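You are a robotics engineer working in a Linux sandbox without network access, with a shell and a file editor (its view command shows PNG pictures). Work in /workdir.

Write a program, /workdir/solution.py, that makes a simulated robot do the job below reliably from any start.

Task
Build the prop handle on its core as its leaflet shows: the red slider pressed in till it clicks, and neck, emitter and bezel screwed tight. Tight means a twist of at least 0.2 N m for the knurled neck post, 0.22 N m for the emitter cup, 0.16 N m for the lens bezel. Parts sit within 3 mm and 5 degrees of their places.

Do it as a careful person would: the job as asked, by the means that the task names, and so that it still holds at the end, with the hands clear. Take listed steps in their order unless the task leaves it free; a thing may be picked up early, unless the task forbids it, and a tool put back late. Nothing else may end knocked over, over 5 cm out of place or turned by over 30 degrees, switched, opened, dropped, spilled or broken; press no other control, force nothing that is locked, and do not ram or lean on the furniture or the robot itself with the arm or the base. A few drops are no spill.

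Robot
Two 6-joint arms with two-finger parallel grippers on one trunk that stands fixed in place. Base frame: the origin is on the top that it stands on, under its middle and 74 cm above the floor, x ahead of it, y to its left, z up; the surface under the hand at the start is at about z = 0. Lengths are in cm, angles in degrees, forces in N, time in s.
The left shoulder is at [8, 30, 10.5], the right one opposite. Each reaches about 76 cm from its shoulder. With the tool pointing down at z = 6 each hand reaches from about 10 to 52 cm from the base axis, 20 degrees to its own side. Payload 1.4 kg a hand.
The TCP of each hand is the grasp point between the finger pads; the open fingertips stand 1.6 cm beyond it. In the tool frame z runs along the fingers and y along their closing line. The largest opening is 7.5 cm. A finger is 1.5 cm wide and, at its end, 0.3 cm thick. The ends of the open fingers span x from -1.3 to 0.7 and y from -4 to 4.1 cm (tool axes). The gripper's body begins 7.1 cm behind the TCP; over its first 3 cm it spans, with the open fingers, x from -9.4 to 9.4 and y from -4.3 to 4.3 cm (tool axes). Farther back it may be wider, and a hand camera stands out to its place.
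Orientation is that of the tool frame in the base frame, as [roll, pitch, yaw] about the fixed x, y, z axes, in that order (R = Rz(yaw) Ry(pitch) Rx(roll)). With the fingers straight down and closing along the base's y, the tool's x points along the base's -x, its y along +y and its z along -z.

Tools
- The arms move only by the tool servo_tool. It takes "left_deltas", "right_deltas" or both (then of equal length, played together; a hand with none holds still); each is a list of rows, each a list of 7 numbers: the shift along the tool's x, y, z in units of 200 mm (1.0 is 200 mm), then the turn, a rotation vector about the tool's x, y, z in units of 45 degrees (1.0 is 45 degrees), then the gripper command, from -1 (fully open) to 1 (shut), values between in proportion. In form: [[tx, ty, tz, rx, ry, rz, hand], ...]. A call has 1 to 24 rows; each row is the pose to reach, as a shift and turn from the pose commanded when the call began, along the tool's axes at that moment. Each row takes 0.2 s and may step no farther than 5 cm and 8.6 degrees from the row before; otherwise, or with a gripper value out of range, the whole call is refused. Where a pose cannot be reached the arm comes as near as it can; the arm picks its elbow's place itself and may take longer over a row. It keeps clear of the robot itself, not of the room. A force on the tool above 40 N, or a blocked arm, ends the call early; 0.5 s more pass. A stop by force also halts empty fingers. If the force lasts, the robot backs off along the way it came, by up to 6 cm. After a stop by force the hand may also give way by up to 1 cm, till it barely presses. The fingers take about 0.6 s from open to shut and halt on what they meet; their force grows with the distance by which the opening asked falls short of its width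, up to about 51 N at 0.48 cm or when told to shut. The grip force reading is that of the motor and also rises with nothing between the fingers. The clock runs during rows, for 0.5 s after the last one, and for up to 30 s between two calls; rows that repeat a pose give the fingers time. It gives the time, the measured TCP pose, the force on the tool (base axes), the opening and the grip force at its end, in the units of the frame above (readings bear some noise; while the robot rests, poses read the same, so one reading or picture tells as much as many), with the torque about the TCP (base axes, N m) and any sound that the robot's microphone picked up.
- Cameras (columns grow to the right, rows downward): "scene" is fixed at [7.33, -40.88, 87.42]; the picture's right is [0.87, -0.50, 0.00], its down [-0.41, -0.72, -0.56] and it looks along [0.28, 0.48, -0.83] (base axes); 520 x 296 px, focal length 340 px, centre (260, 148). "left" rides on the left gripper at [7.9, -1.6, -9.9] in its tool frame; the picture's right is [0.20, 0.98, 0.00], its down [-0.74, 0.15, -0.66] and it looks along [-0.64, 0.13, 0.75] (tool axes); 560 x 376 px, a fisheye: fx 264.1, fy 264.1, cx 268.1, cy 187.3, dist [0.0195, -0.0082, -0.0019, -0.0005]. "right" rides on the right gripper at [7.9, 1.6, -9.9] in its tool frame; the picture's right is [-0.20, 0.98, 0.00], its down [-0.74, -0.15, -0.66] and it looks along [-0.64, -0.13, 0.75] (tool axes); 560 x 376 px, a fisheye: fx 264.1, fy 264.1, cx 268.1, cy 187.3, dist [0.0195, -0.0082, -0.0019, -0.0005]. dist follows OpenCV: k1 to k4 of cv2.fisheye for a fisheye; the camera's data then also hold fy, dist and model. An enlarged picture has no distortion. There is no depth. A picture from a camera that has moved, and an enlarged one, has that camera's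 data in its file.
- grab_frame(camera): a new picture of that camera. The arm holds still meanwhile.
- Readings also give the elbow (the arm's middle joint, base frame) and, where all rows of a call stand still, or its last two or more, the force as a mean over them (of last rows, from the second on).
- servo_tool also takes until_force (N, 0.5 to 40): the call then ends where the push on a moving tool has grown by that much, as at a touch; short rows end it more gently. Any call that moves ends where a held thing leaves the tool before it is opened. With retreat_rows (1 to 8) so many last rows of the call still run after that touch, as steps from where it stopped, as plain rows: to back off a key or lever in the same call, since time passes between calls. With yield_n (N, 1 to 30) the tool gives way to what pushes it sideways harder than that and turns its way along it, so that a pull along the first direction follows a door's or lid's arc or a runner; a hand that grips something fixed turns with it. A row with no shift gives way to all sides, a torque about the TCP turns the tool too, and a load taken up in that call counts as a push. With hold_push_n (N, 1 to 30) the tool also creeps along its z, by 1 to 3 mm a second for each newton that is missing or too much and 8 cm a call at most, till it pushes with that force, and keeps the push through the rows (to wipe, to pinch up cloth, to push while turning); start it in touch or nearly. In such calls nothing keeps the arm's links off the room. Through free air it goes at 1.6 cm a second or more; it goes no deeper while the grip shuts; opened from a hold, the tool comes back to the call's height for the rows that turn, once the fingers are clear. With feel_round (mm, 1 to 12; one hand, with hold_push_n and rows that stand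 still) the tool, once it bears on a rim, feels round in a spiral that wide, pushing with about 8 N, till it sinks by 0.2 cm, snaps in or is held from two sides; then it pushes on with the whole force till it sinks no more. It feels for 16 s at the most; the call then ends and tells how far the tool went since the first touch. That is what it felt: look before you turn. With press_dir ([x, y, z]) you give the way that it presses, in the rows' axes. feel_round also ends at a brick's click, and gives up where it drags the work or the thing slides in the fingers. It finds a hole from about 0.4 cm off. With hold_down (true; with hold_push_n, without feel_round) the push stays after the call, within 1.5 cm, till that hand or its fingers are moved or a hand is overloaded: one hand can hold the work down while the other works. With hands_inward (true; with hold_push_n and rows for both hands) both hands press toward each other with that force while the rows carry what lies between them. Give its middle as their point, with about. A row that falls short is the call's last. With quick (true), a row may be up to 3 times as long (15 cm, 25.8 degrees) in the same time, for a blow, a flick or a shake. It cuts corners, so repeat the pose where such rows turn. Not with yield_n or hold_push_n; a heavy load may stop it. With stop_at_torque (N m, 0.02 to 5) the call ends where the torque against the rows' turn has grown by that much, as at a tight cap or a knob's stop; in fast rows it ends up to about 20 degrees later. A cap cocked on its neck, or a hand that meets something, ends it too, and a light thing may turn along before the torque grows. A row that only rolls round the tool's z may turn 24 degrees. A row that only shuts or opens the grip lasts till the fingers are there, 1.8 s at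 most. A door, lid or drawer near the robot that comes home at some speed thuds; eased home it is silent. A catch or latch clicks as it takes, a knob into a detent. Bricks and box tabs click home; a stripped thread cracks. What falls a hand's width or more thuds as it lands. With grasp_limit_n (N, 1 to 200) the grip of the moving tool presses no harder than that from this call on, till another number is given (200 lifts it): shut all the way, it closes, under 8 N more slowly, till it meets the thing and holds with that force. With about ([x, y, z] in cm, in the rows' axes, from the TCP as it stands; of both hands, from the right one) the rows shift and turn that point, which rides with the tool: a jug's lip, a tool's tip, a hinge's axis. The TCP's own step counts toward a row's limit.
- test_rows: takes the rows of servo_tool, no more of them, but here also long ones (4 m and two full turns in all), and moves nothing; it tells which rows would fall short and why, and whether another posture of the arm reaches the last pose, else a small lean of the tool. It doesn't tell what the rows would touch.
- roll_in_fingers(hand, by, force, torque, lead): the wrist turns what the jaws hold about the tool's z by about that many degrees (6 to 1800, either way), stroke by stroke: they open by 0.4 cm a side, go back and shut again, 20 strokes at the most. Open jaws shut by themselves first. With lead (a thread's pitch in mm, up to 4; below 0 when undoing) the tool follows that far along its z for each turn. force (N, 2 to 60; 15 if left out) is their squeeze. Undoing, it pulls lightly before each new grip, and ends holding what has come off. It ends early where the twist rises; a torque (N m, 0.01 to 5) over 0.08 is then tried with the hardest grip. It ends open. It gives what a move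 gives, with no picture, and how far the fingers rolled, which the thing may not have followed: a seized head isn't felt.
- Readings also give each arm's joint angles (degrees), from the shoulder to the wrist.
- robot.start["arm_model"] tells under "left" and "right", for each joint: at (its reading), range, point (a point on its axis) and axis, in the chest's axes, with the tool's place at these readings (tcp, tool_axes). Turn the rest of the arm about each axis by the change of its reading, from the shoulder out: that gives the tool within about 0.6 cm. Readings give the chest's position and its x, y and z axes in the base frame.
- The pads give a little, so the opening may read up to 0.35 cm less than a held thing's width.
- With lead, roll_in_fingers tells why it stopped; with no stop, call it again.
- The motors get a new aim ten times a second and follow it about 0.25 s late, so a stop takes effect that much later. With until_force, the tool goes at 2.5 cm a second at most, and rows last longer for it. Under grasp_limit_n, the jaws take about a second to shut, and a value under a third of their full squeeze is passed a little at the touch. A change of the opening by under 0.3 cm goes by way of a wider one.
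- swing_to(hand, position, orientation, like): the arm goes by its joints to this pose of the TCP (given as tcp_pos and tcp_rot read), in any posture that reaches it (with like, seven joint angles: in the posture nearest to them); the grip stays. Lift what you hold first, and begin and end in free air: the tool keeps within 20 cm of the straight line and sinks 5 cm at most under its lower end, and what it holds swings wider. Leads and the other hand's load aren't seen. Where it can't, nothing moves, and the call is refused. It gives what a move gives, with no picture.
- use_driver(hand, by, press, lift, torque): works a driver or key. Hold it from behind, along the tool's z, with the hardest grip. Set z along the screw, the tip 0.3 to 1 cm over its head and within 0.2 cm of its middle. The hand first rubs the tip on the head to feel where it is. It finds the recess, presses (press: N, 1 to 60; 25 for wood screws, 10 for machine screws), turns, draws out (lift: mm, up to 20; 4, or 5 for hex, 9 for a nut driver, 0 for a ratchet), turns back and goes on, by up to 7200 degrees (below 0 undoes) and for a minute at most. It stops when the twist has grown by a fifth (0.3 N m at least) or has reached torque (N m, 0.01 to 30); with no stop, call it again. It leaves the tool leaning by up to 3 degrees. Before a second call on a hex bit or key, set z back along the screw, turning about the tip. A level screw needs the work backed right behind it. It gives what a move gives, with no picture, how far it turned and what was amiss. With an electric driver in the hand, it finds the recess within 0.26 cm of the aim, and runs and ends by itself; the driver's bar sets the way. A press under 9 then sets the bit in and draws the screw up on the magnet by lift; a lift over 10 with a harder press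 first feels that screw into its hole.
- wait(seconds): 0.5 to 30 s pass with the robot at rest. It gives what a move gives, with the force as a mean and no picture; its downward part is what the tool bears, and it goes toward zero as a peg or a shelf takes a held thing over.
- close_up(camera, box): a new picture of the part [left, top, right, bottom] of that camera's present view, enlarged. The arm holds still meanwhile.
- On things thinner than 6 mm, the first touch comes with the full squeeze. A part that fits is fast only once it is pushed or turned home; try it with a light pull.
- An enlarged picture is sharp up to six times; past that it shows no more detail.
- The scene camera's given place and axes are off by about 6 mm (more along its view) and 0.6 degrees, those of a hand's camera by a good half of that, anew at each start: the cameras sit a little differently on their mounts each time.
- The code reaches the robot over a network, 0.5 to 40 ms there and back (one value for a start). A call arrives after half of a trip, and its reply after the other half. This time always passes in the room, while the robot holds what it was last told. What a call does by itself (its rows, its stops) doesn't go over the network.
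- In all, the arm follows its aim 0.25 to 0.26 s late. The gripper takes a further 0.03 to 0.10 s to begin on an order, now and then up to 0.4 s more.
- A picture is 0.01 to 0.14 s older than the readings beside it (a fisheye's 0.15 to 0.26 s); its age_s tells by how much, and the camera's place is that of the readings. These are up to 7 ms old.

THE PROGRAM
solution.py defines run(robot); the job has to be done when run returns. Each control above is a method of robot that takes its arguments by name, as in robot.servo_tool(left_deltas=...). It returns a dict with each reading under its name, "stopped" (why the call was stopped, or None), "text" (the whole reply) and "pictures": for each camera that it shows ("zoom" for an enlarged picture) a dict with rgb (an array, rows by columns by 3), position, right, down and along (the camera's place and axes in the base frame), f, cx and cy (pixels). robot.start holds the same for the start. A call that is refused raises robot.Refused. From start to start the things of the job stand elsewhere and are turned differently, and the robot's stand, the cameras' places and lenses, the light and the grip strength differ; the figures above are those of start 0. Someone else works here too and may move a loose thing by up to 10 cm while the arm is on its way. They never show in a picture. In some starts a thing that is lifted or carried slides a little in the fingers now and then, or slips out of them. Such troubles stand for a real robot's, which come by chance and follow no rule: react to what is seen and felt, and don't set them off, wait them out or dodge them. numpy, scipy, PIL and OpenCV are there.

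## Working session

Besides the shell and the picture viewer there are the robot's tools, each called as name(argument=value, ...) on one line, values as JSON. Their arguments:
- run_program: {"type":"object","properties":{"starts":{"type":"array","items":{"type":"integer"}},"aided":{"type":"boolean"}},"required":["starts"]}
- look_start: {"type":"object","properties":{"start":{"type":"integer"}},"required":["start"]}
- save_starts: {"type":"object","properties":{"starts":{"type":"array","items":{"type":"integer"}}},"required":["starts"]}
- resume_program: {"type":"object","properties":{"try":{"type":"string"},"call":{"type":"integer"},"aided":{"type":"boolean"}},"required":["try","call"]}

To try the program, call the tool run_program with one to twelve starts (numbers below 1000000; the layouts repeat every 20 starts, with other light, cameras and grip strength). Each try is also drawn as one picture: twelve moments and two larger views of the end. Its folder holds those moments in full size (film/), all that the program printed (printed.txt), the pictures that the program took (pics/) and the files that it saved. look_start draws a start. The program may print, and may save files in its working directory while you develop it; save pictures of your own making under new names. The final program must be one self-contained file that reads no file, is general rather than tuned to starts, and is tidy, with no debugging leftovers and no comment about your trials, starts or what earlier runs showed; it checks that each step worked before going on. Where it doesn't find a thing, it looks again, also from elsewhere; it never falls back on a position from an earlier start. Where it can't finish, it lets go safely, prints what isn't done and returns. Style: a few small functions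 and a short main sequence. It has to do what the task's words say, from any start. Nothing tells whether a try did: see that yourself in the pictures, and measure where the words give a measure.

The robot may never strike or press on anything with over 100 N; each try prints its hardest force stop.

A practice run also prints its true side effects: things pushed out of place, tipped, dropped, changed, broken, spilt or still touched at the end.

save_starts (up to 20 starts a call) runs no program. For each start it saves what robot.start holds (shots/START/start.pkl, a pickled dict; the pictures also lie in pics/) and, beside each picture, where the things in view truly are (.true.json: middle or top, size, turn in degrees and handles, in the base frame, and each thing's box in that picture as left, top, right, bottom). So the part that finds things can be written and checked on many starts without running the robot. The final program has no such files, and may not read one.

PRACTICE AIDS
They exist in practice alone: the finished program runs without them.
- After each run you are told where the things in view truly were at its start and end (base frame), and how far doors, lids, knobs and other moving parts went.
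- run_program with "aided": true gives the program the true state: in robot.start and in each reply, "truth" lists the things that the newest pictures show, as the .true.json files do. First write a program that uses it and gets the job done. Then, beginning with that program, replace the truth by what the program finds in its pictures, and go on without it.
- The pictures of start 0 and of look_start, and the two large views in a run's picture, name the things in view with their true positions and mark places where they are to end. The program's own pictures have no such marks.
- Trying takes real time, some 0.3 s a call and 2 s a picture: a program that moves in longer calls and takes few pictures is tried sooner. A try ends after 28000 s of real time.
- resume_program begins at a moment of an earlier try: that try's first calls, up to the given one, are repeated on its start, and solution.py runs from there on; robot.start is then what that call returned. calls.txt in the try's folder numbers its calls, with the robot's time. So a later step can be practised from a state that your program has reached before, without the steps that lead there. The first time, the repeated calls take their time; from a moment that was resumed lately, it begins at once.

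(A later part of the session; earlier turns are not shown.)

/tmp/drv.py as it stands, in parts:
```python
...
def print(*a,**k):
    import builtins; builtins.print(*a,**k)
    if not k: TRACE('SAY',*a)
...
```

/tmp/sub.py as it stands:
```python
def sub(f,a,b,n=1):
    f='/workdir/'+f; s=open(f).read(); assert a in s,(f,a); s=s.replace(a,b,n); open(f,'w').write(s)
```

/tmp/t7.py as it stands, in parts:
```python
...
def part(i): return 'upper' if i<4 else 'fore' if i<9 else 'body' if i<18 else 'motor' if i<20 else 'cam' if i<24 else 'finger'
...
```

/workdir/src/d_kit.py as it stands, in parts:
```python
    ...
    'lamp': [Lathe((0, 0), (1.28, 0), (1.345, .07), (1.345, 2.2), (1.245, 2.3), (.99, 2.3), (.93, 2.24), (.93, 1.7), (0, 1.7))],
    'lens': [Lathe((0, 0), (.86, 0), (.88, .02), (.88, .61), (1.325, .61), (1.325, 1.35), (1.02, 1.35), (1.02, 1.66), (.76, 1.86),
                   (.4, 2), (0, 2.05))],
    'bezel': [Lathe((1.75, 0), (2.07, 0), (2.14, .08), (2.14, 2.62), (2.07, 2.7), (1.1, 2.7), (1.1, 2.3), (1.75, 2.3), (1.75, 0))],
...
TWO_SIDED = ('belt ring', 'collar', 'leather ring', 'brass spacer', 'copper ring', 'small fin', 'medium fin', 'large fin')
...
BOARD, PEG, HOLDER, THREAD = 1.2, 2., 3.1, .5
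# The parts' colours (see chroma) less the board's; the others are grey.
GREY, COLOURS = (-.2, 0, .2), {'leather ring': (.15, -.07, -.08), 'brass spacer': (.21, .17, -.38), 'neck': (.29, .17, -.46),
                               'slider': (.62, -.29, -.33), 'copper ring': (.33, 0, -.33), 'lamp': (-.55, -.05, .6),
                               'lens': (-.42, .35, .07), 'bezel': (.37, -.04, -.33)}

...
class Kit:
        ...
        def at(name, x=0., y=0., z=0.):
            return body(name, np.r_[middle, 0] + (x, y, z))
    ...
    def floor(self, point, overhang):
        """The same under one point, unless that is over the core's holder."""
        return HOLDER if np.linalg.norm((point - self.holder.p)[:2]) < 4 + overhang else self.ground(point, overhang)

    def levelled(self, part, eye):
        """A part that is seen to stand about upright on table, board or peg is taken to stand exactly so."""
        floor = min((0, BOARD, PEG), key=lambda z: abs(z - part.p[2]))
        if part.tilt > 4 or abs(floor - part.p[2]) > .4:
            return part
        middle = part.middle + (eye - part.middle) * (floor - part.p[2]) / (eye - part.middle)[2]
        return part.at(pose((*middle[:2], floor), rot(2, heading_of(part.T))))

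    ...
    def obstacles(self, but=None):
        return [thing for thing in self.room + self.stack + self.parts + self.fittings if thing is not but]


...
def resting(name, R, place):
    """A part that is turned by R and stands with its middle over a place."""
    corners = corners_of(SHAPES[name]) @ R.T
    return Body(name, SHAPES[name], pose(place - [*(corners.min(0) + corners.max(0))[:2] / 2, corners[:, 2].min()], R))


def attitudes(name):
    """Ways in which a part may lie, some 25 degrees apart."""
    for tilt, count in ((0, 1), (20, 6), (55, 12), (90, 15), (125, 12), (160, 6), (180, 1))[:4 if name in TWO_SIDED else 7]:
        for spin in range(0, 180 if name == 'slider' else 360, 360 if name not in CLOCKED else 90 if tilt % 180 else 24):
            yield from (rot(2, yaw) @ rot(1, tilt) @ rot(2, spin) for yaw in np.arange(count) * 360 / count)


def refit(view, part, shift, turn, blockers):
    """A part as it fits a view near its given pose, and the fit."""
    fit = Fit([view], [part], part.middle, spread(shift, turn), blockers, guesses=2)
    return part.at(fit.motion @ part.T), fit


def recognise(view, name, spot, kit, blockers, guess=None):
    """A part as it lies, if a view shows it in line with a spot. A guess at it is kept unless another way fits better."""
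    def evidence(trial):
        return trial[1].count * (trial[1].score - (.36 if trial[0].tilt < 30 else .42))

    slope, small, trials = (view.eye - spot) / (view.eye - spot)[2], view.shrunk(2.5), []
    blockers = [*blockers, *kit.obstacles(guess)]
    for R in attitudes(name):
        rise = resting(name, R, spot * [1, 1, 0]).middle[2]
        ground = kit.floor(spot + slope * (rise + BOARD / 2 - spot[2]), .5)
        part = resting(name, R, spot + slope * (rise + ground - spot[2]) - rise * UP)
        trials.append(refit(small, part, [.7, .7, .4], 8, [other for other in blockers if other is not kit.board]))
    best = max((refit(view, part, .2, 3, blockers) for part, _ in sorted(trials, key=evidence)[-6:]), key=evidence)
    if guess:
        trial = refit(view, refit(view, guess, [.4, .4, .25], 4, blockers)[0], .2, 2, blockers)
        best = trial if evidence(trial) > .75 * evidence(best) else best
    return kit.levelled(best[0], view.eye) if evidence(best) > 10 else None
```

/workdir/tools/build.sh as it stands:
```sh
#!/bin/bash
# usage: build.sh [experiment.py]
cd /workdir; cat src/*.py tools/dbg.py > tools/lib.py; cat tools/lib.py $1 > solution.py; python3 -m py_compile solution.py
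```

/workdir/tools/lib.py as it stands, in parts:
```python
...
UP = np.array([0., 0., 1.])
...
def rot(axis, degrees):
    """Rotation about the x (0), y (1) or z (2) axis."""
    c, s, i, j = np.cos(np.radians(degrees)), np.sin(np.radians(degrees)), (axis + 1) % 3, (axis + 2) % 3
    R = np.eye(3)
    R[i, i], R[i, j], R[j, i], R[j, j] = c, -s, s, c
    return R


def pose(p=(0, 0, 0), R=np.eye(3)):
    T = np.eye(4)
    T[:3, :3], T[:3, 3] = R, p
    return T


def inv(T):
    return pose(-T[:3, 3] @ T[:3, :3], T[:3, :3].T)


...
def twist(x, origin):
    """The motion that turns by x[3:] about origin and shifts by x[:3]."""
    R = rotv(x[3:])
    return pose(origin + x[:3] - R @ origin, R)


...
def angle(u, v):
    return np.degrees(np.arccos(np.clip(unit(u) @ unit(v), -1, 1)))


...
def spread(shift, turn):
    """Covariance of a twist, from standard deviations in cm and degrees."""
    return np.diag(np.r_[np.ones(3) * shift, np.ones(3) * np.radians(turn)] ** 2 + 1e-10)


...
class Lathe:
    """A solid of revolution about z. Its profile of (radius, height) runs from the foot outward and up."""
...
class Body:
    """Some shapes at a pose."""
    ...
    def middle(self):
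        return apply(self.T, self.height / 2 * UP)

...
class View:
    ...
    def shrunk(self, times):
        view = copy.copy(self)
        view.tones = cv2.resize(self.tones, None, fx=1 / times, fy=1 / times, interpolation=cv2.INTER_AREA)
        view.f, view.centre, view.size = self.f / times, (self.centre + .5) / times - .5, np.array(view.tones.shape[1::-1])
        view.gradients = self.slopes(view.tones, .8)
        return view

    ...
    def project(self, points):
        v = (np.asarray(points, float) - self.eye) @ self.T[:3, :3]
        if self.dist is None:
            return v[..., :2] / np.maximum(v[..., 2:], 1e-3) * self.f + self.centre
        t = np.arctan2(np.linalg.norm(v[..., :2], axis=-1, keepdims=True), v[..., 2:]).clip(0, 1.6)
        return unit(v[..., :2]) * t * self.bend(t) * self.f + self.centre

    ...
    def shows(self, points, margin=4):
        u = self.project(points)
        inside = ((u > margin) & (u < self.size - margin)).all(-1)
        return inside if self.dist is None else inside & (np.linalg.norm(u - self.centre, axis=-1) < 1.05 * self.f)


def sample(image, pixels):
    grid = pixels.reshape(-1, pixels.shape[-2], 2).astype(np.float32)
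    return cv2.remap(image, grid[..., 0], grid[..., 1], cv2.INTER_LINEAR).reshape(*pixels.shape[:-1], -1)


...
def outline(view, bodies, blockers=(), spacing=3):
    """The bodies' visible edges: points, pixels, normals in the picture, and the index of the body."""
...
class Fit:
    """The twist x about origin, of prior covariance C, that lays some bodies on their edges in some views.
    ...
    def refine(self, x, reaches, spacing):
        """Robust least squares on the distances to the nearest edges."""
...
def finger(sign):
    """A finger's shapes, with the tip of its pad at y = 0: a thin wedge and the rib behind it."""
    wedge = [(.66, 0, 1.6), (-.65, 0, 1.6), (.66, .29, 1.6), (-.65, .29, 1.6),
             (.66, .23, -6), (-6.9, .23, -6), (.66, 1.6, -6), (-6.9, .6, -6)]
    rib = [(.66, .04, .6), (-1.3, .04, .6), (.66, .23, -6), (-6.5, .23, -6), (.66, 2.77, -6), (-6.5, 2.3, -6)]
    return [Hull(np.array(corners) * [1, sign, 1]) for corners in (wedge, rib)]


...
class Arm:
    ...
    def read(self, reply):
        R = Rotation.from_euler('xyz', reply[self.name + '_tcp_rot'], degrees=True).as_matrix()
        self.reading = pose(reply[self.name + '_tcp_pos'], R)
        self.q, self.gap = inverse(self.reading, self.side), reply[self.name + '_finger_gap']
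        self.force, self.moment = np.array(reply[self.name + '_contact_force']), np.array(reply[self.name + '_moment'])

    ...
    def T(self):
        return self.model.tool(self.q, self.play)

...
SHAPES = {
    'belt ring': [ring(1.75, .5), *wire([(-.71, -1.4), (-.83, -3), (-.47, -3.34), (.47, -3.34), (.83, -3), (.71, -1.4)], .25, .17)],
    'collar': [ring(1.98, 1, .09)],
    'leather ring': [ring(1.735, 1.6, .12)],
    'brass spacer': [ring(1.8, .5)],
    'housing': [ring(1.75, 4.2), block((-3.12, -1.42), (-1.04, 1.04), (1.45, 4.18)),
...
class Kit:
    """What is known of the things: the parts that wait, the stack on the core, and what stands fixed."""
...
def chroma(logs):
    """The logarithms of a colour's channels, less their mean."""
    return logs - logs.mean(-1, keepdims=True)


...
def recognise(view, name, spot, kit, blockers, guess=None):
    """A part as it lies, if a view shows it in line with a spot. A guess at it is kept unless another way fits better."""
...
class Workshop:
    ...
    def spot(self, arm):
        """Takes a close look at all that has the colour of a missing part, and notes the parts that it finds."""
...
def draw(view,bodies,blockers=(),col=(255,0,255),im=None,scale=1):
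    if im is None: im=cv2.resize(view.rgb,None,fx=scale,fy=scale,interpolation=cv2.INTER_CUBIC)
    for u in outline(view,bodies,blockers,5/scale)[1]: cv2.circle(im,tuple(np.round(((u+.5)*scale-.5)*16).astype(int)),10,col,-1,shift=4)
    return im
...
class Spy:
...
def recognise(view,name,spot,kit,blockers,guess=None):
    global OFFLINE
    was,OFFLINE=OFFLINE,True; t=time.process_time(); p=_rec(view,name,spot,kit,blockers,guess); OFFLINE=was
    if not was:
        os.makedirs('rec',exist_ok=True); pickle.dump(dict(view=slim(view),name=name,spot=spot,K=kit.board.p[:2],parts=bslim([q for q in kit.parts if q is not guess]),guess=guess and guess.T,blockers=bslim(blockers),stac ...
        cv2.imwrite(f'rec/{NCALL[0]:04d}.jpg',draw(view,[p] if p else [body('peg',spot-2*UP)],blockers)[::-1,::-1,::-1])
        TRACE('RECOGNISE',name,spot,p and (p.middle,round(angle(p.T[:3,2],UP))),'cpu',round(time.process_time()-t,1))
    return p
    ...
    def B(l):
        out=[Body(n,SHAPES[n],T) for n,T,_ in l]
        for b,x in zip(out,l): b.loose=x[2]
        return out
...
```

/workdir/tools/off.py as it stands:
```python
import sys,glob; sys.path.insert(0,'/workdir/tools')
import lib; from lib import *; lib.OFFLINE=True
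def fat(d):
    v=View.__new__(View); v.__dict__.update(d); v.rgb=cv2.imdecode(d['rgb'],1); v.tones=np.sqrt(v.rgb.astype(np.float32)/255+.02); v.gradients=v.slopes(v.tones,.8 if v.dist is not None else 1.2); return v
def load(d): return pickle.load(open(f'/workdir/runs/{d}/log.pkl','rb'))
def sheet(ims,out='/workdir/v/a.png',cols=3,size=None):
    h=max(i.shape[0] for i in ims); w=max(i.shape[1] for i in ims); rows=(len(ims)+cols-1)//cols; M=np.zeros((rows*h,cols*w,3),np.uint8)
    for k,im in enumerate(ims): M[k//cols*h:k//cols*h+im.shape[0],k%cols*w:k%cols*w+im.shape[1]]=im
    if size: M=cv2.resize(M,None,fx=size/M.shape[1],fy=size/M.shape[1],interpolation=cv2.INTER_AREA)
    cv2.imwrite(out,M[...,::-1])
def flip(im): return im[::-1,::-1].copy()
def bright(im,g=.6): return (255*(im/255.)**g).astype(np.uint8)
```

View /workdir/v/a.png

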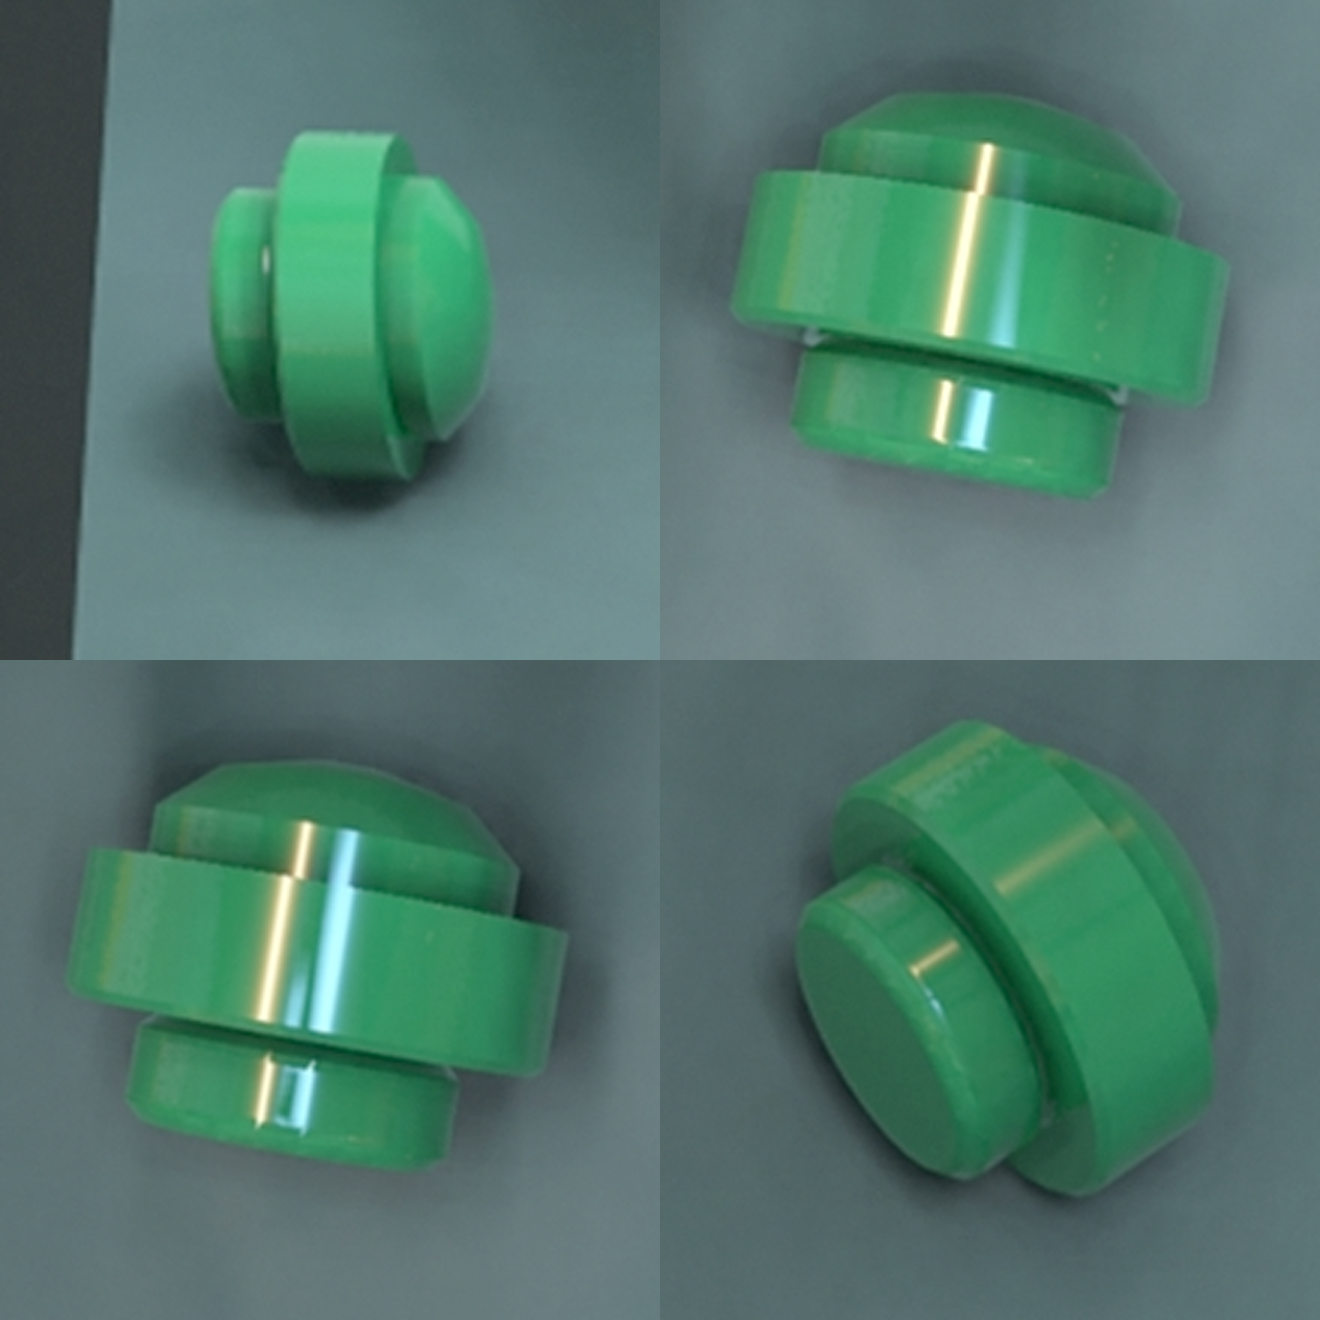

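```bash
cd /workdir; export OMP_NUM_THREADS=1 OPENBLAS_NUM_THREADS=1; cat > tools/opt3.py <<'E'
import sys; sys.path.insert(0,'/workdir/tools')
from off import *
def make(r1,c,h1,c2,h2,r2,h3,r3,h4,r4,h5,top,z0):
    R=1.325
    return [Lathe((0,z0),(r1-c,z0),(r1,z0+c),(r1,h1-c),(r1-c,h1),(R-c2,h1),(R,h1+c2),(R,h2),(r2,h2),(r2,h3),(r3,h4),(r4,h5),(0,top))]
p=np.array([.89,.1,.61,.05,1.35,1.02,1.66,.76,1.86,.4,2,2.05,0])
SHAPES['lens']=make(*p)
data=[]
for r,n in [('032_start49',k) for k in (1028,1031,1049,1056,1059,1066,1074,820,909,915)]+[('032_start40',k) for k in (753,774,780)]:
    d=pickle.load(open(f'/workdir/runs/{r}/rec/{n:04d}.pkl','rb')); view=fat(d['view']); kit=Kit(d['K']); B=lambda l:[Body(n,SHAPES[n],T) for n,T in l]
    kit.parts,kit.stack=B(d['parts']),B(d['stack']); part=recognise(view,'lens',d['spot'],kit,[])
    print(n,part and part.tilt)
    if part: data.append([view,part.T])
def score(p,keep=False):
    sh=make(*p); out=[]
    for e in data:
        b=Body('lens',sh,e[1])
        f=Fit.__new__(Fit); f.views,f.bodies,f.origin,f.blockers=[e[0]],[b],b.middle,[]; f.stiffness=np.linalg.inv(spread(.3,3))
        x,_,s,n=f.refine(np.zeros(6),(5,3,2.5),3); out.append(s)
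        if keep: e[1]=twist(x,f.origin)@e[1]
    return np.mean(out) if not keep else np.array(out)
print(score(p,True).round(2)); best=score(p)
for step in (.03,.02,.01,.01):
    for i in range(len(p)):
        if i==4: continue
        for sg in (1,-1):
            ok=False
            while True:
                q=p.copy(); q[i]+=sg*step; s=score(q) if q[3]>.005 else 0
                if s>best+.002: p,best,ok=q,s,True
                else: break
            if ok: break
    score(p,True); best=score(p); print(step,round(best,3),p.round(3).tolist(),flush=True)
print(score(p,True).round(2))
sheet([cv2.resize(flip(draw(e[0],[Body('lens',make(*p),e[1])])[150:410,150:410]),(350,350)) for e in data[:12]],cols=4)
E
time python3 tools/opt3.py
```

```text
1028 89.25494573958831
1031 91.11887081448408
1049 80.07931000998792
1056 89.17225288615077
1059 90.07005302858477
1066 87.37607408966542
1074 None
820 0.00011459665254114654
909 0.00011459665254114654
915 0.00011459665254114654
753 0.00011459665254114654
774 0.00011459665254114654
780 0.00011459665254114654
[0.59 0.55 0.49 0.47 0.53 0.61 0.6  0.83 0.5  0.59 0.59 0.58]
0.03 0.694 [0.89, 0.1, 0.58, 0.02, 1.35, 1.02, 1.66, 0.76, 1.89, 0.4, 2.0, 2.05, -0.03]
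0.02 0.708 [0.89, 0.08, 0.58, 0.02, 1.35, 1.02, 1.66, 0.76, 1.89, 0.4, 2.0, 2.05, -0.03]
0.01 0.719 [0.88, 0.09, 0.58, 0.02, 1.35, 1.02, 1.66, 0.76, 1.89, 0.4, 1.99, 2.05, -0.03]
0.01 0.718 [0.88, 0.09, 0.58, 0.02, 1.35, 1.02, 1.66, 0.76, 1.89, 0.4, 1.99, 2.05, -0.03]
[0.73 0.69 0.5  0.56 0.55 0.82 0.79 0.84 0.71 0.79 0.83 0.79]
real	2m13.261s
user	2m9.626s
sys	0m0.236s
```

```bash
cd /workdir; export OMP_NUM_THREADS=1 OPENBLAS_NUM_THREADS=1; cp -r src /tmp/src_bak4; cat > /tmp/e1.py <<'E'
import sys; sys.path.insert(0,'/tmp')
from sub import sub
sub('src/d_kit.py',"""    'lens': [Lathe((0, 0), (.86, 0), (.88, .02), (.88, .61), (1.325, .61), (1.325, 1.35), (1.02, 1.35), (1.02, 1.66), (.76, 1.86),
                   (.4, 2), (0, 2.05))],""","""    'lens': [Lathe((0, 0), (.79, 0), (.88, .09), (.88, .52), (.79, .61), (1.305, .61), (1.325, .63), (1.325, 1.38), (1.02, 1.38),
                   (1.02, 1.69), (.76, 1.92), (.4, 2.02), (0, 2.08))],""")
E
python3 /tmp/e1.py; tools/build.sh exp/e10.py; cat > /tmp/s4.py <<'E'
import sys; sys.path.insert(0,'/workdir/tools')
from off import *
def twin(p): return p.at(p.T@pose(p.height*UP,rot(0,180)))
files=sorted(glob.glob('/workdir/runs/03[12]*/rec/*.pkl'))
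files=[f for f in files if not ('032_start49' in f and int(f[-8:-4])>1100) and '031_start53' not in f and '031_start44' not in f]
for f in files[int(sys.argv[1])::2]:
    d=pickle.load(open(f,'rb')); view=fat(d['view']); kit=Kit(d['K']); B=lambda l:[Body(n,SHAPES[n],T) for n,T in l]
    kit.parts,kit.stack=B(d['parts']),B(d['stack']); name,spot=d['name'],d['spot']; t=time.time()
    def evidence(trial):
        return trial[1].count * (trial[1].score - (.36 if trial[0].tilt < 30 else .42))
    k=max(1,view.f/np.linalg.norm(spot-view.eye)/22)
    slope, small, trials = (view.eye - spot) / (view.eye - spot)[2], view.shrunk(k), []
    blockers = [*kit.obstacles()]+[Body(n,finger(s),T) for (n,T),s in zip(d['blockers'],[-1,1]*9) if n=='finger']
    for R in attitudes(name):
        rise = resting(name, R, spot * [1, 1, 0]).middle[2]
        ground = kit.floor(spot + slope * (rise + BOARD / 2 - spot[2]), .5)
        part = resting(name, R, spot + slope * (rise + ground - spot[2]) - rise * UP)
        trials.append(refit(small, part, [.7, .7, .4], 8, [other for other in blockers if other is not kit.board]))
    top=sorted(trials, key=evidence)[-6:][::-1]
    mid=sorted([refit(small, part, .3, 6, blockers) for part, _ in top],key=evidence)[::-1]
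    fine=refit(view,mid[0][0],.1,2,blockers)
    other=next((m for m in mid if angle(m[0].T[:3,2],mid[0][0].T[:3,2])>15),mid[-1])
    S=lambda t:f'{t[0].tilt:.0f}/{t[1].score:.2f}/{t[1].count}/{evidence(t):.0f}'
    print(f[14:25],f[-8:-4],name,f'k={k:.1f}','best',S(mid[0]),'other',S(other),'fine',S(fine),'z',fine[0].middle[2].round(2),round(time.time()-t),flush=True)
E
(python3 /tmp/s4.py 0 > /tmp/o0 &  python3 /tmp/s4.py 1 > /tmp/o1; wait); sort /tmp/o0 /tmp/o1
```

```text
031_start46 0037 lens k=1.2 best 1/0.84/186/89 other 179/0.66/176/43 fine 1/0.79/232/101 z 1.2 7
031_start46 0038 bezel k=1.2 best 24/0.61/235/59 other 88/0.30/146/-18 fine 24/0.51/273/40 z 2.12 7
031_start46 0042 lamp k=1.0 best 1/0.78/91/38 other 179/0.68/75/20 fine 1/0.77/91/37 z 1.38 5
031_start46 0054 bezel k=1.5 best 25/0.65/210/61 other 6/0.38/210/4 fine 26/0.75/313/123 z 2.15 6
031_start46 0780 lamp k=2.3 best 2/0.73/152/57 other 180/0.85/69/30 fine 1/0.68/427/137 z 1.16 5
031_start46 0910 lens k=2.3 best 1/0.81/206/92 other 179/0.54/182/21 fine 1/0.78/496/207 z 1.12 6
031_start46 0940 bezel k=1.0 best 25/0.81/305/137 other 155/0.56/261/36 fine 25/0.75/305/120 z 1.93 8
031_start46 0943 bezel k=1.3 best 25/0.82/243/112 other 155/0.57/204/31 fine 25/0.79/325/140 z 1.99 8
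031_start46 0951 bezel k=1.9 best 25/0.79/167/72 other 155/0.53/141/16 fine 25/0.71/316/111 z 2.15 6
031_start46 0960 bezel k=1.2 best 25/0.43/335/23 other 160/0.42/217/-1 fine 25/0.36/400/2 z 3.14 9
031_start46 0967 bezel k=2.7 best 25/0.86/309/155 other 16/0.54/288/53 fine 25/0.65/964/275 z 2.02 7
031_start46 0973 bezel k=1.7 best 24/0.48/328/38 other 154/0.55/203/27 fine 25/0.34/570/-14 z 2.82 8
031_start46 0976 bezel k=1.3 best 23/0.72/308/110 other 55/0.43/225/2 fine 23/0.67/386/121 z 1.89 7
031_start46 0982 bezel k=2.7 best 25/0.86/315/156 other 25/0.50/302/42 fine 25/0.67/984/306 z 2.04 7
031_start46 0991 bezel k=1.8 best 25/0.84/348/166 other 19/0.49/338/45 fine 25/0.67/621/193 z 2.03 7
031_start46 1019 bezel k=1.1 best 26/0.44/336/28 other 154/0.50/209/16 fine 26/0.42/370/22 z 3.21 6
031_start46 1026 bezel k=2.3 best 154/0.52/96/9 other 85/0.42/76/-0 fine 155/0.40/228/-5 z 1.42 5
031_start49 0037 lamp k=1.0 best 91/0.63/95/20 other 90/0.57/121/18 fine 91/0.57/95/14 z 1.34 6
031_start49 0038 lens k=1.0 best 0/0.86/187/93 other 23/0.47/178/19 fine 0/0.82/187/85 z 2.28 6
031_start49 0048 bezel k=1.5 best 3/0.73/257/95 other 180/0.69/195/52 fine 3/0.60/382/91 z 2.51 6
031_start49 0726 lamp k=2.4 best 86/0.85/116/49 other 90/0.63/219/47 fine 86/0.58/395/63 z 1.24 6
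031_start49 0748 lamp k=2.4 best 91/0.85/193/83 other 90/0.75/116/38 fine 90/0.75/564/189 z 1.24 6
031_start49 0751 lamp k=2.6 best 90/0.85/205/89 other 85/0.88/118/54 fine 90/0.73/720/224 z 1.31 6
031_start49 0765 lamp k=2.4 best 90/0.85/207/89 other 85/0.83/117/48 fine 90/0.78/589/212 z 1.16 7
031_start49 0769 lamp k=2.4 best 90/0.77/226/80 other 90/0.90/122/58 fine 90/0.67/620/156 z 1.36 7
031_start49 0784 lamp k=2.4 best 90/0.87/207/92 other 85/0.84/117/50 fine 90/0.76/592/199 z 1.17 6
031_start49 0787 lamp k=2.3 best 90/0.87/217/97 other 90/0.86/125/55 fine 90/0.74/580/185 z 1.3 7
031_start49 0802 lamp k=2.3 best 90/0.75/186/61 other 90/0.73/113/35 fine 90/0.70/517/145 z 1.19 5
031_start49 0807 lamp k=2.3 best 85/0.87/118/53 other 19/0.44/216/17 fine 86/0.60/383/69 z 1.26 6
031_start49 0825 lamp k=2.4 best 90/0.77/190/67 other 90/0.75/116/38 fine 90/0.74/545/175 z 1.19 5
031_start49 0829 lamp k=2.7 best 91/0.82/180/72 other 87/0.79/113/42 fine 90/0.75/673/222 z 1.23 5
032_start40 0037 bezel k=1.8 best 0/0.81/342/153 other 20/0.67/304/93 fine 0/0.72/614/218 z 1.31 8
032_start40 0038 lens k=1.7 best 1/0.79/218/94 other 24/0.43/188/13 fine 1/0.86/386/192 z 2.4 7
032_start40 0043 lamp k=2.0 best 1/0.79/221/94 other 179/0.88/127/58 fine 1/0.74/500/192 z 2.59 8
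032_start40 0720 lamp k=2.2 best 1/0.83/208/97 other 179/0.89/108/51 fine 1/0.71/524/184 z 2.48 6
032_start40 0753 lens k=2.3 best 1/0.81/202/91 other 20/0.54/182/34 fine 0/0.79/487/209 z 2.33 7
032_start40 0765 lens k=2.3 best 22/0.50/198/27 other 160/0.46/187/7 fine 21/0.42/516/31 z 4.13 6
032_start40 0771 lens k=2.3 best 24/0.32/194/-7 other 156/0.22/163/-32 fine 24/0.17/484/-93 z 3.37 6
032_start40 0774 lens k=1.2 best 0/0.83/213/99 other 17/0.38/227/4 fine 0/0.83/252/120 z 2.3 7
032_start40 0780 lens k=2.3 best 2/0.82/176/80 other 24/0.53/169/28 fine 1/0.66/473/143 z 2.15 9
032_start40 0816 bezel k=2.3 best 2/0.82/274/127 other 180/0.88/184/85 fine 0/0.76/768/304 z 1.42 9
032_start44 0038 lamp k=1.7 best 5/0.73/218/80 other 180/0.90/96/46 fine 4/0.55/426/82 z 2.49 8
032_start44 0039 bezel k=2.0 best 13/0.71/349/123 other 29/0.66/351/106 fine 16/0.68/751/242 z 1.93 10
032_start44 0040 lens k=1.9 best 1/0.82/213/99 other 18/0.47/184/20 fine 1/0.85/417/205 z 2.38 10
032_start44 0793 lamp k=2.3 best 1/0.83/209/98 other 180/0.88/111/51 fine 1/0.73/559/209 z 2.42 9
032_start44 0819 lens k=2.3 best 1/0.76/211/85 other 25/0.54/169/31 fine 0/0.73/510/187 z 2.35 10
032_start44 0853 bezel k=2.4 best 21/0.90/283/154 other 159/0.85/178/76 fine 21/0.73/800/299 z 2.1 10
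032_start49 0037 lamp k=1.0 best 90/0.74/86/28 other 90/0.54/121/15 fine 90/0.71/86/25 z 1.16 8
032_start49 0038 lens k=1.0 best 0/0.87/182/93 other 16/0.47/204/22 fine 0/0.83/183/86 z 2.28 10
032_start49 0048 bezel k=1.5 best 3/0.72/252/90 other 180/0.64/195/43 fine 3/0.59/376/87 z 2.5 10
032_start49 0772 lamp k=2.6 best 90/0.86/206/91 other 86/0.85/124/54 fine 90/0.74/726/232 z 1.32 8
032_start49 0789 lamp k=2.4 best 90/0.87/208/94 other 85/0.86/118/52 fine 90/0.86/579/252 z 1.16 8
032_start49 0795 lamp k=2.7 best 90/0.88/164/75 other 87/0.87/112/50 fine 90/0.81/455/176 z 1.32 9
032_start49 0820 lens k=2.4 best 1/0.78/202/86 other 19/0.54/185/33 fine 0/0.80/492/218 z 2.31 11
032_start49 0909 lens k=2.3 best 1/0.89/186/99 other 24/0.64/186/52 fine 0/0.85/443/216 z 1.09 10
032_start49 0915 lens k=2.3 best 2/0.74/201/77 other 120/0.48/197/12 fine 1/0.71/482/168 z 1.09 10
032_start49 1001 lens k=2.4 best 1/0.82/185/86 other 14/0.65/190/55 fine 1/0.82/449/207 z 1.1 9
032_start49 1004 lens k=2.3 best 1/0.75/202/79 other 27/0.49/184/24 fine 1/0.74/490/185 z 1.09 9
032_start49 1028 lens k=1.7 best 91/0.75/233/77 other 89/0.52/196/19 fine 91/0.69/427/114 z 1.5 9
032_start49 1031 lens k=2.7 best 91/0.74/218/70 other 19/0.49/173/23 fine 90/0.68/594/155 z 1.45 9
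032_start49 1049 lens k=2.4 best 91/0.75/218/72 other 15/0.50/196/27 fine 90/0.77/528/185 z 1.42 9
032_start49 1056 lens k=2.7 best 90/0.65/190/44 other 91/0.60/215/39 fine 90/0.52/630/63 z 1.38 9
032_start49 1059 lens k=2.4 best 87/0.64/195/43 other 85/0.59/217/36 fine 88/0.44/582/12 z 1.43 9
032_start49 1066 lens k=2.4 best 80/0.62/197/40 other 8/0.47/190/21 fine 79/0.46/461/18 z 1.22 9
032_start49 1074 lens k=2.7 best 90/0.74/196/64 other 90/0.56/212/29 fine 89/0.48/631/37 z 1.59 9
032_start53 0042 lamp k=1.8 best 5/0.70/172/59 other 180/0.90/97/46 fine 0/0.77/370/153 z 2.24 8
032_start53 0043 lens k=1.1 best 1/0.81/207/92 other 179/0.58/179/29 fine 1/0.76/238/95 z 1.2 10
032_start53 0049 bezel k=2.3 best 1/0.80/223/98 other 86/0.62/303/61 fine 1/0.67/599/188 z 2.73 9
032_start53 0792 lamp k=2.3 best 5/0.71/165/57 other 180/0.91/93/45 fine 4/0.51/446/65 z 2.17 9
032_start53 0821 lens k=2.4 best 2/0.70/203/69 other 21/0.45/181/16 fine 1/0.64/488/135 z 1.12 9
032_start53 0846 bezel k=2.3 best 0/0.77/278/113 other 176/0.67/176/44 fine 0/0.64/757/210 z 2.68 10
```

```bash
cd /workdir; export OMP_NUM_THREADS=1 OPENBLAS_NUM_THREADS=1; cat > /tmp/s5.py <<'E'
import sys; sys.path.insert(0,'/workdir/tools')
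from off import *
rows=[]
for r in sorted(glob.glob('/workdir/runs/0[23]*/fits')):
    out=[]
    for n in (9,19):
        for k in range(n,n+4):
            f=f'{r}/{k:03d}.pkl'
            if not os.path.exists(f) or os.path.getsize(f)<100: continue
            d=pickle.load(open(f,'rb'))
            if len(d['bodies'])<10 or d['score']<.4: continue
            v=fat(d['views'][0]); v.T=inv(twist(d['x'],d['origin']))@v.T
            K=[T for n_,T in d['bodies'] if n_=='holder'][0][:3,3]
            g=np.array([K+(x,y,1.2) for x in np.arange(-11,12,1.) for y in np.arange(-35,35,1.)]); g=g[v.shows(g,30)]
            if len(g)<50: continue
            logs=2*np.log(sample(v.tones,v.project(g)[None])[0]); out.append(np.median(chroma(logs),0)); break
    print(r[14:-5],*out); rows+=out
print(np.mean(rows,0),np.std(rows,0))
E
python3 /tmp/s5.py | tail -32
```

```text
024_start31 [ 0.1   0.03 -0.12]
024_start32 [ 0.12  0.03 -0.15]
024_start33 [ 0.14  0.01 -0.15]
024_start34 [ 0.13  0.03 -0.17]
026_start22 [ 0.11  0.04 -0.15] [ 0.11  0.04 -0.15]
026_start23 [ 0.13  0.04 -0.17] [ 0.08  0.05 -0.13]
026_start29 [ 0.12  0.04 -0.16] [ 0.13  0.05 -0.18]
026_start33 [ 0.13  0.02 -0.15] [ 0.13  0.02 -0.14]
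027_start20 [ 0.15  0.02 -0.17] [ 0.15  0.02 -0.17]
027_start22 [ 0.08  0.05 -0.13] [ 0.12  0.04 -0.16]
027_start33 [ 0.14  0.02 -0.15] [ 0.14  0.02 -0.15]
028_start20 [ 0.15  0.02 -0.17] [ 0.15  0.02 -0.17]
028_start21 [ 0.11  0.03 -0.14] [ 0.07  0.03 -0.1 ]
028_start23 [ 0.13  0.04 -0.17] [ 0.08  0.05 -0.13]
028_start24 [ 0.13  0.03 -0.16] [ 0.14  0.04 -0.18]
028_start25 [ 0.13  0.03 -0.16] [ 0.12  0.03 -0.15]
028_start26 [ 0.15  0.03 -0.17] [ 0.13  0.03 -0.16]
028_start27 [ 0.11  0.02 -0.12] [ 0.14  0.01 -0.16]
028_start28 [ 0.11  0.04 -0.15] [ 0.14  0.03 -0.17]
028_start30 [ 0.1   0.03 -0.13] [ 0.11  0.02 -0.13]
028_start31 [ 0.04  0.04 -0.08] [ 0.09  0.02 -0.12]
028_start32 [ 0.14  0.03 -0.17] [ 0.11  0.03 -0.14]
028_start35 [ 0.11  0.03 -0.14] [ 0.09  0.03 -0.12]
031_start44 [ 0.14  0.03 -0.17] [ 0.1   0.03 -0.13]
031_start46 [ 0.11  0.05 -0.16] [ 0.11  0.04 -0.15]
031_start49 [ 0.09  0.03 -0.13] [ 0.07  0.04 -0.11]
031_start53 [ 0.06  0.04 -0.1 ] [ 0.1   0.03 -0.13]
032_start40 [ 0.11  0.03 -0.13] [ 0.09  0.02 -0.12]
032_start44 [ 0.14  0.03 -0.17] [ 0.1   0.03 -0.13]
032_start49 [ 0.1   0.03 -0.13] [ 0.07  0.03 -0.11]
032_start53 [ 0.07  0.04 -0.11] [ 0.1   0.03 -0.13]
[ 0.11  0.03 -0.14] [0.02 0.01 0.02]
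```

```bash
cd /workdir; export OMP_NUM_THREADS=1 OPENBLAS_NUM_THREADS=1; cat > /tmp/e1.py <<'E'
import sys; sys.path.insert(0,'/tmp')
from sub import sub
s=open('src/d_kit.py').read()
s=s[:s.index('def recognise(')]+'''def turned_over(part):
    return part.at(part.T @ pose(part.height * UP, rot(0, 180)))


def evidence(trial):
    """How much speaks for a part and its fit: the edges that are found count for it, the others against it."""
    return trial[1].count * (trial[1].score - (.36 if trial[0].tilt < 30 else .42))


def coloured(view, part, blockers):
    """Whether what a view shows within a part's outline has its colour rather than the board's."""
    pixels = outline(view, [part], blockers)[1]
    seen = chroma(2 * np.log(sample(view.tones, (.85 * pixels + .15 * pixels.mean(0))[None])[0])) - BOARD_COLOUR
    return np.mean(np.linalg.norm(seen - COLOURS.get(part.name, GREY), axis=1) < np.linalg.norm(seen, axis=1)) > .5


def recognise(view, name, spot, kit, blockers, guess=None):
    """A part as it lies, if a view shows it in line with a spot. A guess at it is kept unless another way fits better."""
    slope, small = (view.eye - spot) / (view.eye - spot)[2], view.shrunk(max(1, view.f / np.linalg.norm(view.eye - spot) / 22))
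    blockers, random, rough = [*blockers, *kit.obstacles(guess)], np.random.default_rng(0), []

    def improved(parts):
        trials = [refit(small, part, .3, 5, blockers) for part in parts]
        for count in (len(parts), 2):
            for part, _ in sorted(trials, key=evidence)[-count:] * 3:
                nudge = twist(random.normal(size=6) * [.1, .1, .1, .07, .07, .07], part.middle)
                trials.append(refit(small, part.at(nudge @ part.T), .3, 5, blockers))
        return max(trials, key=evidence)

    for R in attitudes(name):
        rise = resting(name, R, spot * [1, 1, 0]).middle[2]
        ground = kit.floor(spot + slope * (rise + BOARD / 2 - spot[2]), .5)
        part = resting(name, R, spot + slope * (rise + ground - spot[2]) - rise * UP)
        rough.append(refit(small, part, [.7, .7, .4], 8, [other for other in blockers if other is not kit.board]))
    best = improved([part for part, _ in sorted(rough, key=evidence)[-5:]])
    if name not in TWO_SIDED:
        best = max(best, improved([turned_over(best[0])]), key=evidence)
    if guess:
        trial = improved([guess])
        best = trial if evidence(trial) > .75 * evidence(best) else best
    if evidence(best) > 10 and coloured(view, best[0], blockers):
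        return kit.levelled(refit(view, best[0], .1, 2, blockers)[0], view.eye)
    return None
'''
open('src/d_kit.py','w').write(s)
sub('src/d_kit.py',"""# The parts' colours (see chroma) less the board's; the others are grey.
GREY, COLOURS = (-.2, 0, .2), {'leather ring': (.15, -.07, -.08), 'brass spacer': (.21, .17, -.38), 'neck': (.29, .17, -.46),
                               'slider': (.62, -.29, -.33), 'copper ring': (.33, 0, -.33), 'lamp': (-.55, -.05, .6),
                               'lens': (-.42, .35, .07), 'bezel': (.37, -.04, -.33)}""","""# The board's colour (see chroma), and how the parts' colours differ from it; the others are grey.
BOARD_COLOUR, GREY = (.11, .03, -.14), (-.2, 0, .2)
COLOURS = {'leather ring': (.15, -.07, -.08), 'brass spacer': (.21, .17, -.38), 'neck': (.29, .17, -.46), 'slider': (.62, -.29, -.33),
           'copper ring': (.33, 0, -.33), 'lamp': (-.55, -.05, .6), 'lens': (-.42, .35, .07), 'bezel': (.37, -.04, -.33)}""")
E
python3 /tmp/e1.py; tools/build.sh exp/e10.py; cat > /tmp/s4.py <<'E'
import sys; sys.path.insert(0,'/workdir/tools')
from off import *
R='/workdir/runs/'
files=[f'{R}{r}/rec/{n:04d}.pkl' for r,ns in [('031_start46',(960,973,1019,1026)),('031_start49',(37,726,807,802)),('032_start40',(765,771,43)),('032_start44',(38,39)),('032_start49',(37,795,1056,1059,1066,1074)),('032_start53',(42,792,49))] for n in ns]
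_col=lib.coloured
def col(view,part,blockers):
    pixels = outline(view, [part], blockers)[1]
    seen = chroma(2 * np.log(sample(view.tones, (.85 * pixels + .15 * pixels.mean(0))[None])[0])) - BOARD_COLOUR
    C.append(np.mean(np.linalg.norm(seen - COLOURS.get(part.name, GREY), axis=1) < np.linalg.norm(seen, axis=1))); return _col(view,part,blockers)
lib.coloured=col
for f in files[int(sys.argv[1])::2]:
    d=pickle.load(open(f,'rb')); view=fat(d['view']); kit=Kit(d['K']); B=lambda l:[Body(n,SHAPES[n],T) for n,T in l]
    kit.parts,kit.stack=B(d['parts']),B(d['stack']); name,spot=d['name'],d['spot']; t=time.time(); C=[]
    k=max(1,view.f/np.linalg.norm(spot-view.eye)/22); small=view.shrunk(k)
    blockers = [Body(n,finger(s),T) for (n,T),s in zip(d['blockers'],[-1,1]*9) if n=='finger']
    p=recognise(view,name,spot,kit,blockers)
    S=lambda t:f'{t[0].tilt:.0f}/{t[1].score:.2f}/{t[1].count}/{evidence(t):.0f}'
    print(f[14:25],f[-8:-4],name,p and (S(refit(small,p,.2,1,blockers+kit.obstacles())),p.middle,p.T[:3,2]),np.round(C,2),round(time.time()-t),flush=True)
    cv2.imwrite(f'/tmp/r_{files.index(f):02d}.png',cv2.resize(flip(draw(view,[p] if p else [])[80:480,80:480]),(270,270))[...,::-1])
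E
rm -f /tmp/r_*.png; (python3 /tmp/s4.py 0 > /tmp/o0 &  python3 /tmp/s4.py 1 > /tmp/o1; wait); sort /tmp/o0 /tmp/o1; python3 -c "
import sys; sys.path.insert(0,'tools')
from off import *
sheet([cv2.imread(f)[...,::-1] for f in sorted(glob.glob('/tmp/r_*.png'))],cols=6)"
```

```text
031_start46 0960 bezel ('25/0.81/318/142', array([ 14.8 , -31.81,   2.19]), array([-0.42,  0.01,  0.91])) [1.] 14
031_start46 0973 bezel ('25/0.86/313/156', array([ 14.82, -31.81,   2.05]), array([-0.43,  0.01,  0.9 ])) [0.99] 13
031_start46 1019 bezel ('155/0.82/199/80', array([ 14.8 , -31.79,   2.22]), array([ 0.42, -0.01, -0.91])) [1.] 13
031_start46 1026 bezel ('153/0.52/95/10', array([ 12.49, -34.3 ,   1.4 ]), array([ 0.46,  0.05, -0.89])) [0.99] 11
031_start49 0037 lamp ('90/0.74/88/29', array([ 34.11, -46.86,   1.22]), array([-0.18, -0.98, -0.01])) [1.] 11
031_start49 0726 lamp ('86/0.86/116/51', array([ 34.04, -46.98,   1.24]), array([-0.16, -0.98,  0.08])) [1.] 11
031_start49 0802 lamp ('90/0.76/190/64', array([13.51, -1.32,  1.19]), array([-0.98, -0.22, -0.  ])) [1.] 8
031_start49 0807 lamp ('89/0.86/126/56', array([13.41, -1.22,  1.3 ]), array([-0.98, -0.21,  0.02])) [1.] 8
032_start40 0043 lamp ('0/0.79/220/95', array([ 51.57, -22.11,   2.35]), array([0., 0., 1.])) [1.] 9
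032_start40 0765 lens None [0.] 9
032_start40 0771 lens None [0.] 8
032_start44 0038 lamp ('0/0.74/217/83', array([ 41.58, -29.11,   2.35]), array([0., 0., 1.])) [0.99] 9
032_start44 0039 bezel ('16/0.66/349/105', array([ 19.97, -19.54,   1.93]), array([-0.24,  0.12,  0.96])) [0.67] 9
032_start49 0037 lamp ('90/0.75/86/29', array([ 34.22, -46.95,   1.18]), array([-0.17, -0.98, -0.01])) [1.] 8
032_start49 0795 lamp ('90/0.89/164/77', array([16.41,  5.96,  1.32]), array([0.3 , 0.95, 0.  ])) [1.] 8
032_start49 1056 lens ('88/0.68/184/48', array([14.46, 12.27,  1.43]), array([-0.19, -0.98,  0.05])) [0.98] 9
032_start49 1059 lens ('88/0.64/199/43', array([14.46, 12.16,  1.47]), array([-0.18, -0.98,  0.02])) [1.] 9
032_start49 1066 lens ('90/0.81/216/85', array([14.52, 12.27,  1.36]), array([-0.17, -0.98, -0.  ])) [1.] 8
032_start49 1074 lens ('89/0.73/210/65', array([14.43, 12.29,  1.59]), array([-0.18, -0.98,  0.02])) [0.97] 9
032_start53 0042 lamp ('0/0.77/219/89', array([47.15, -7.12,  2.35]), array([0., 0., 1.])) [0.97] 8
032_start53 0049 bezel ('0/0.79/225/98', array([ 43.04, -19.86,   2.55]), array([0., 0., 1.])) [1.] 9
032_start53 0792 lamp ('5/0.71/166/58', array([47.04, -7.33,  2.16]), array([-0.05,  0.06,  1.  ])) [1.] 7
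```

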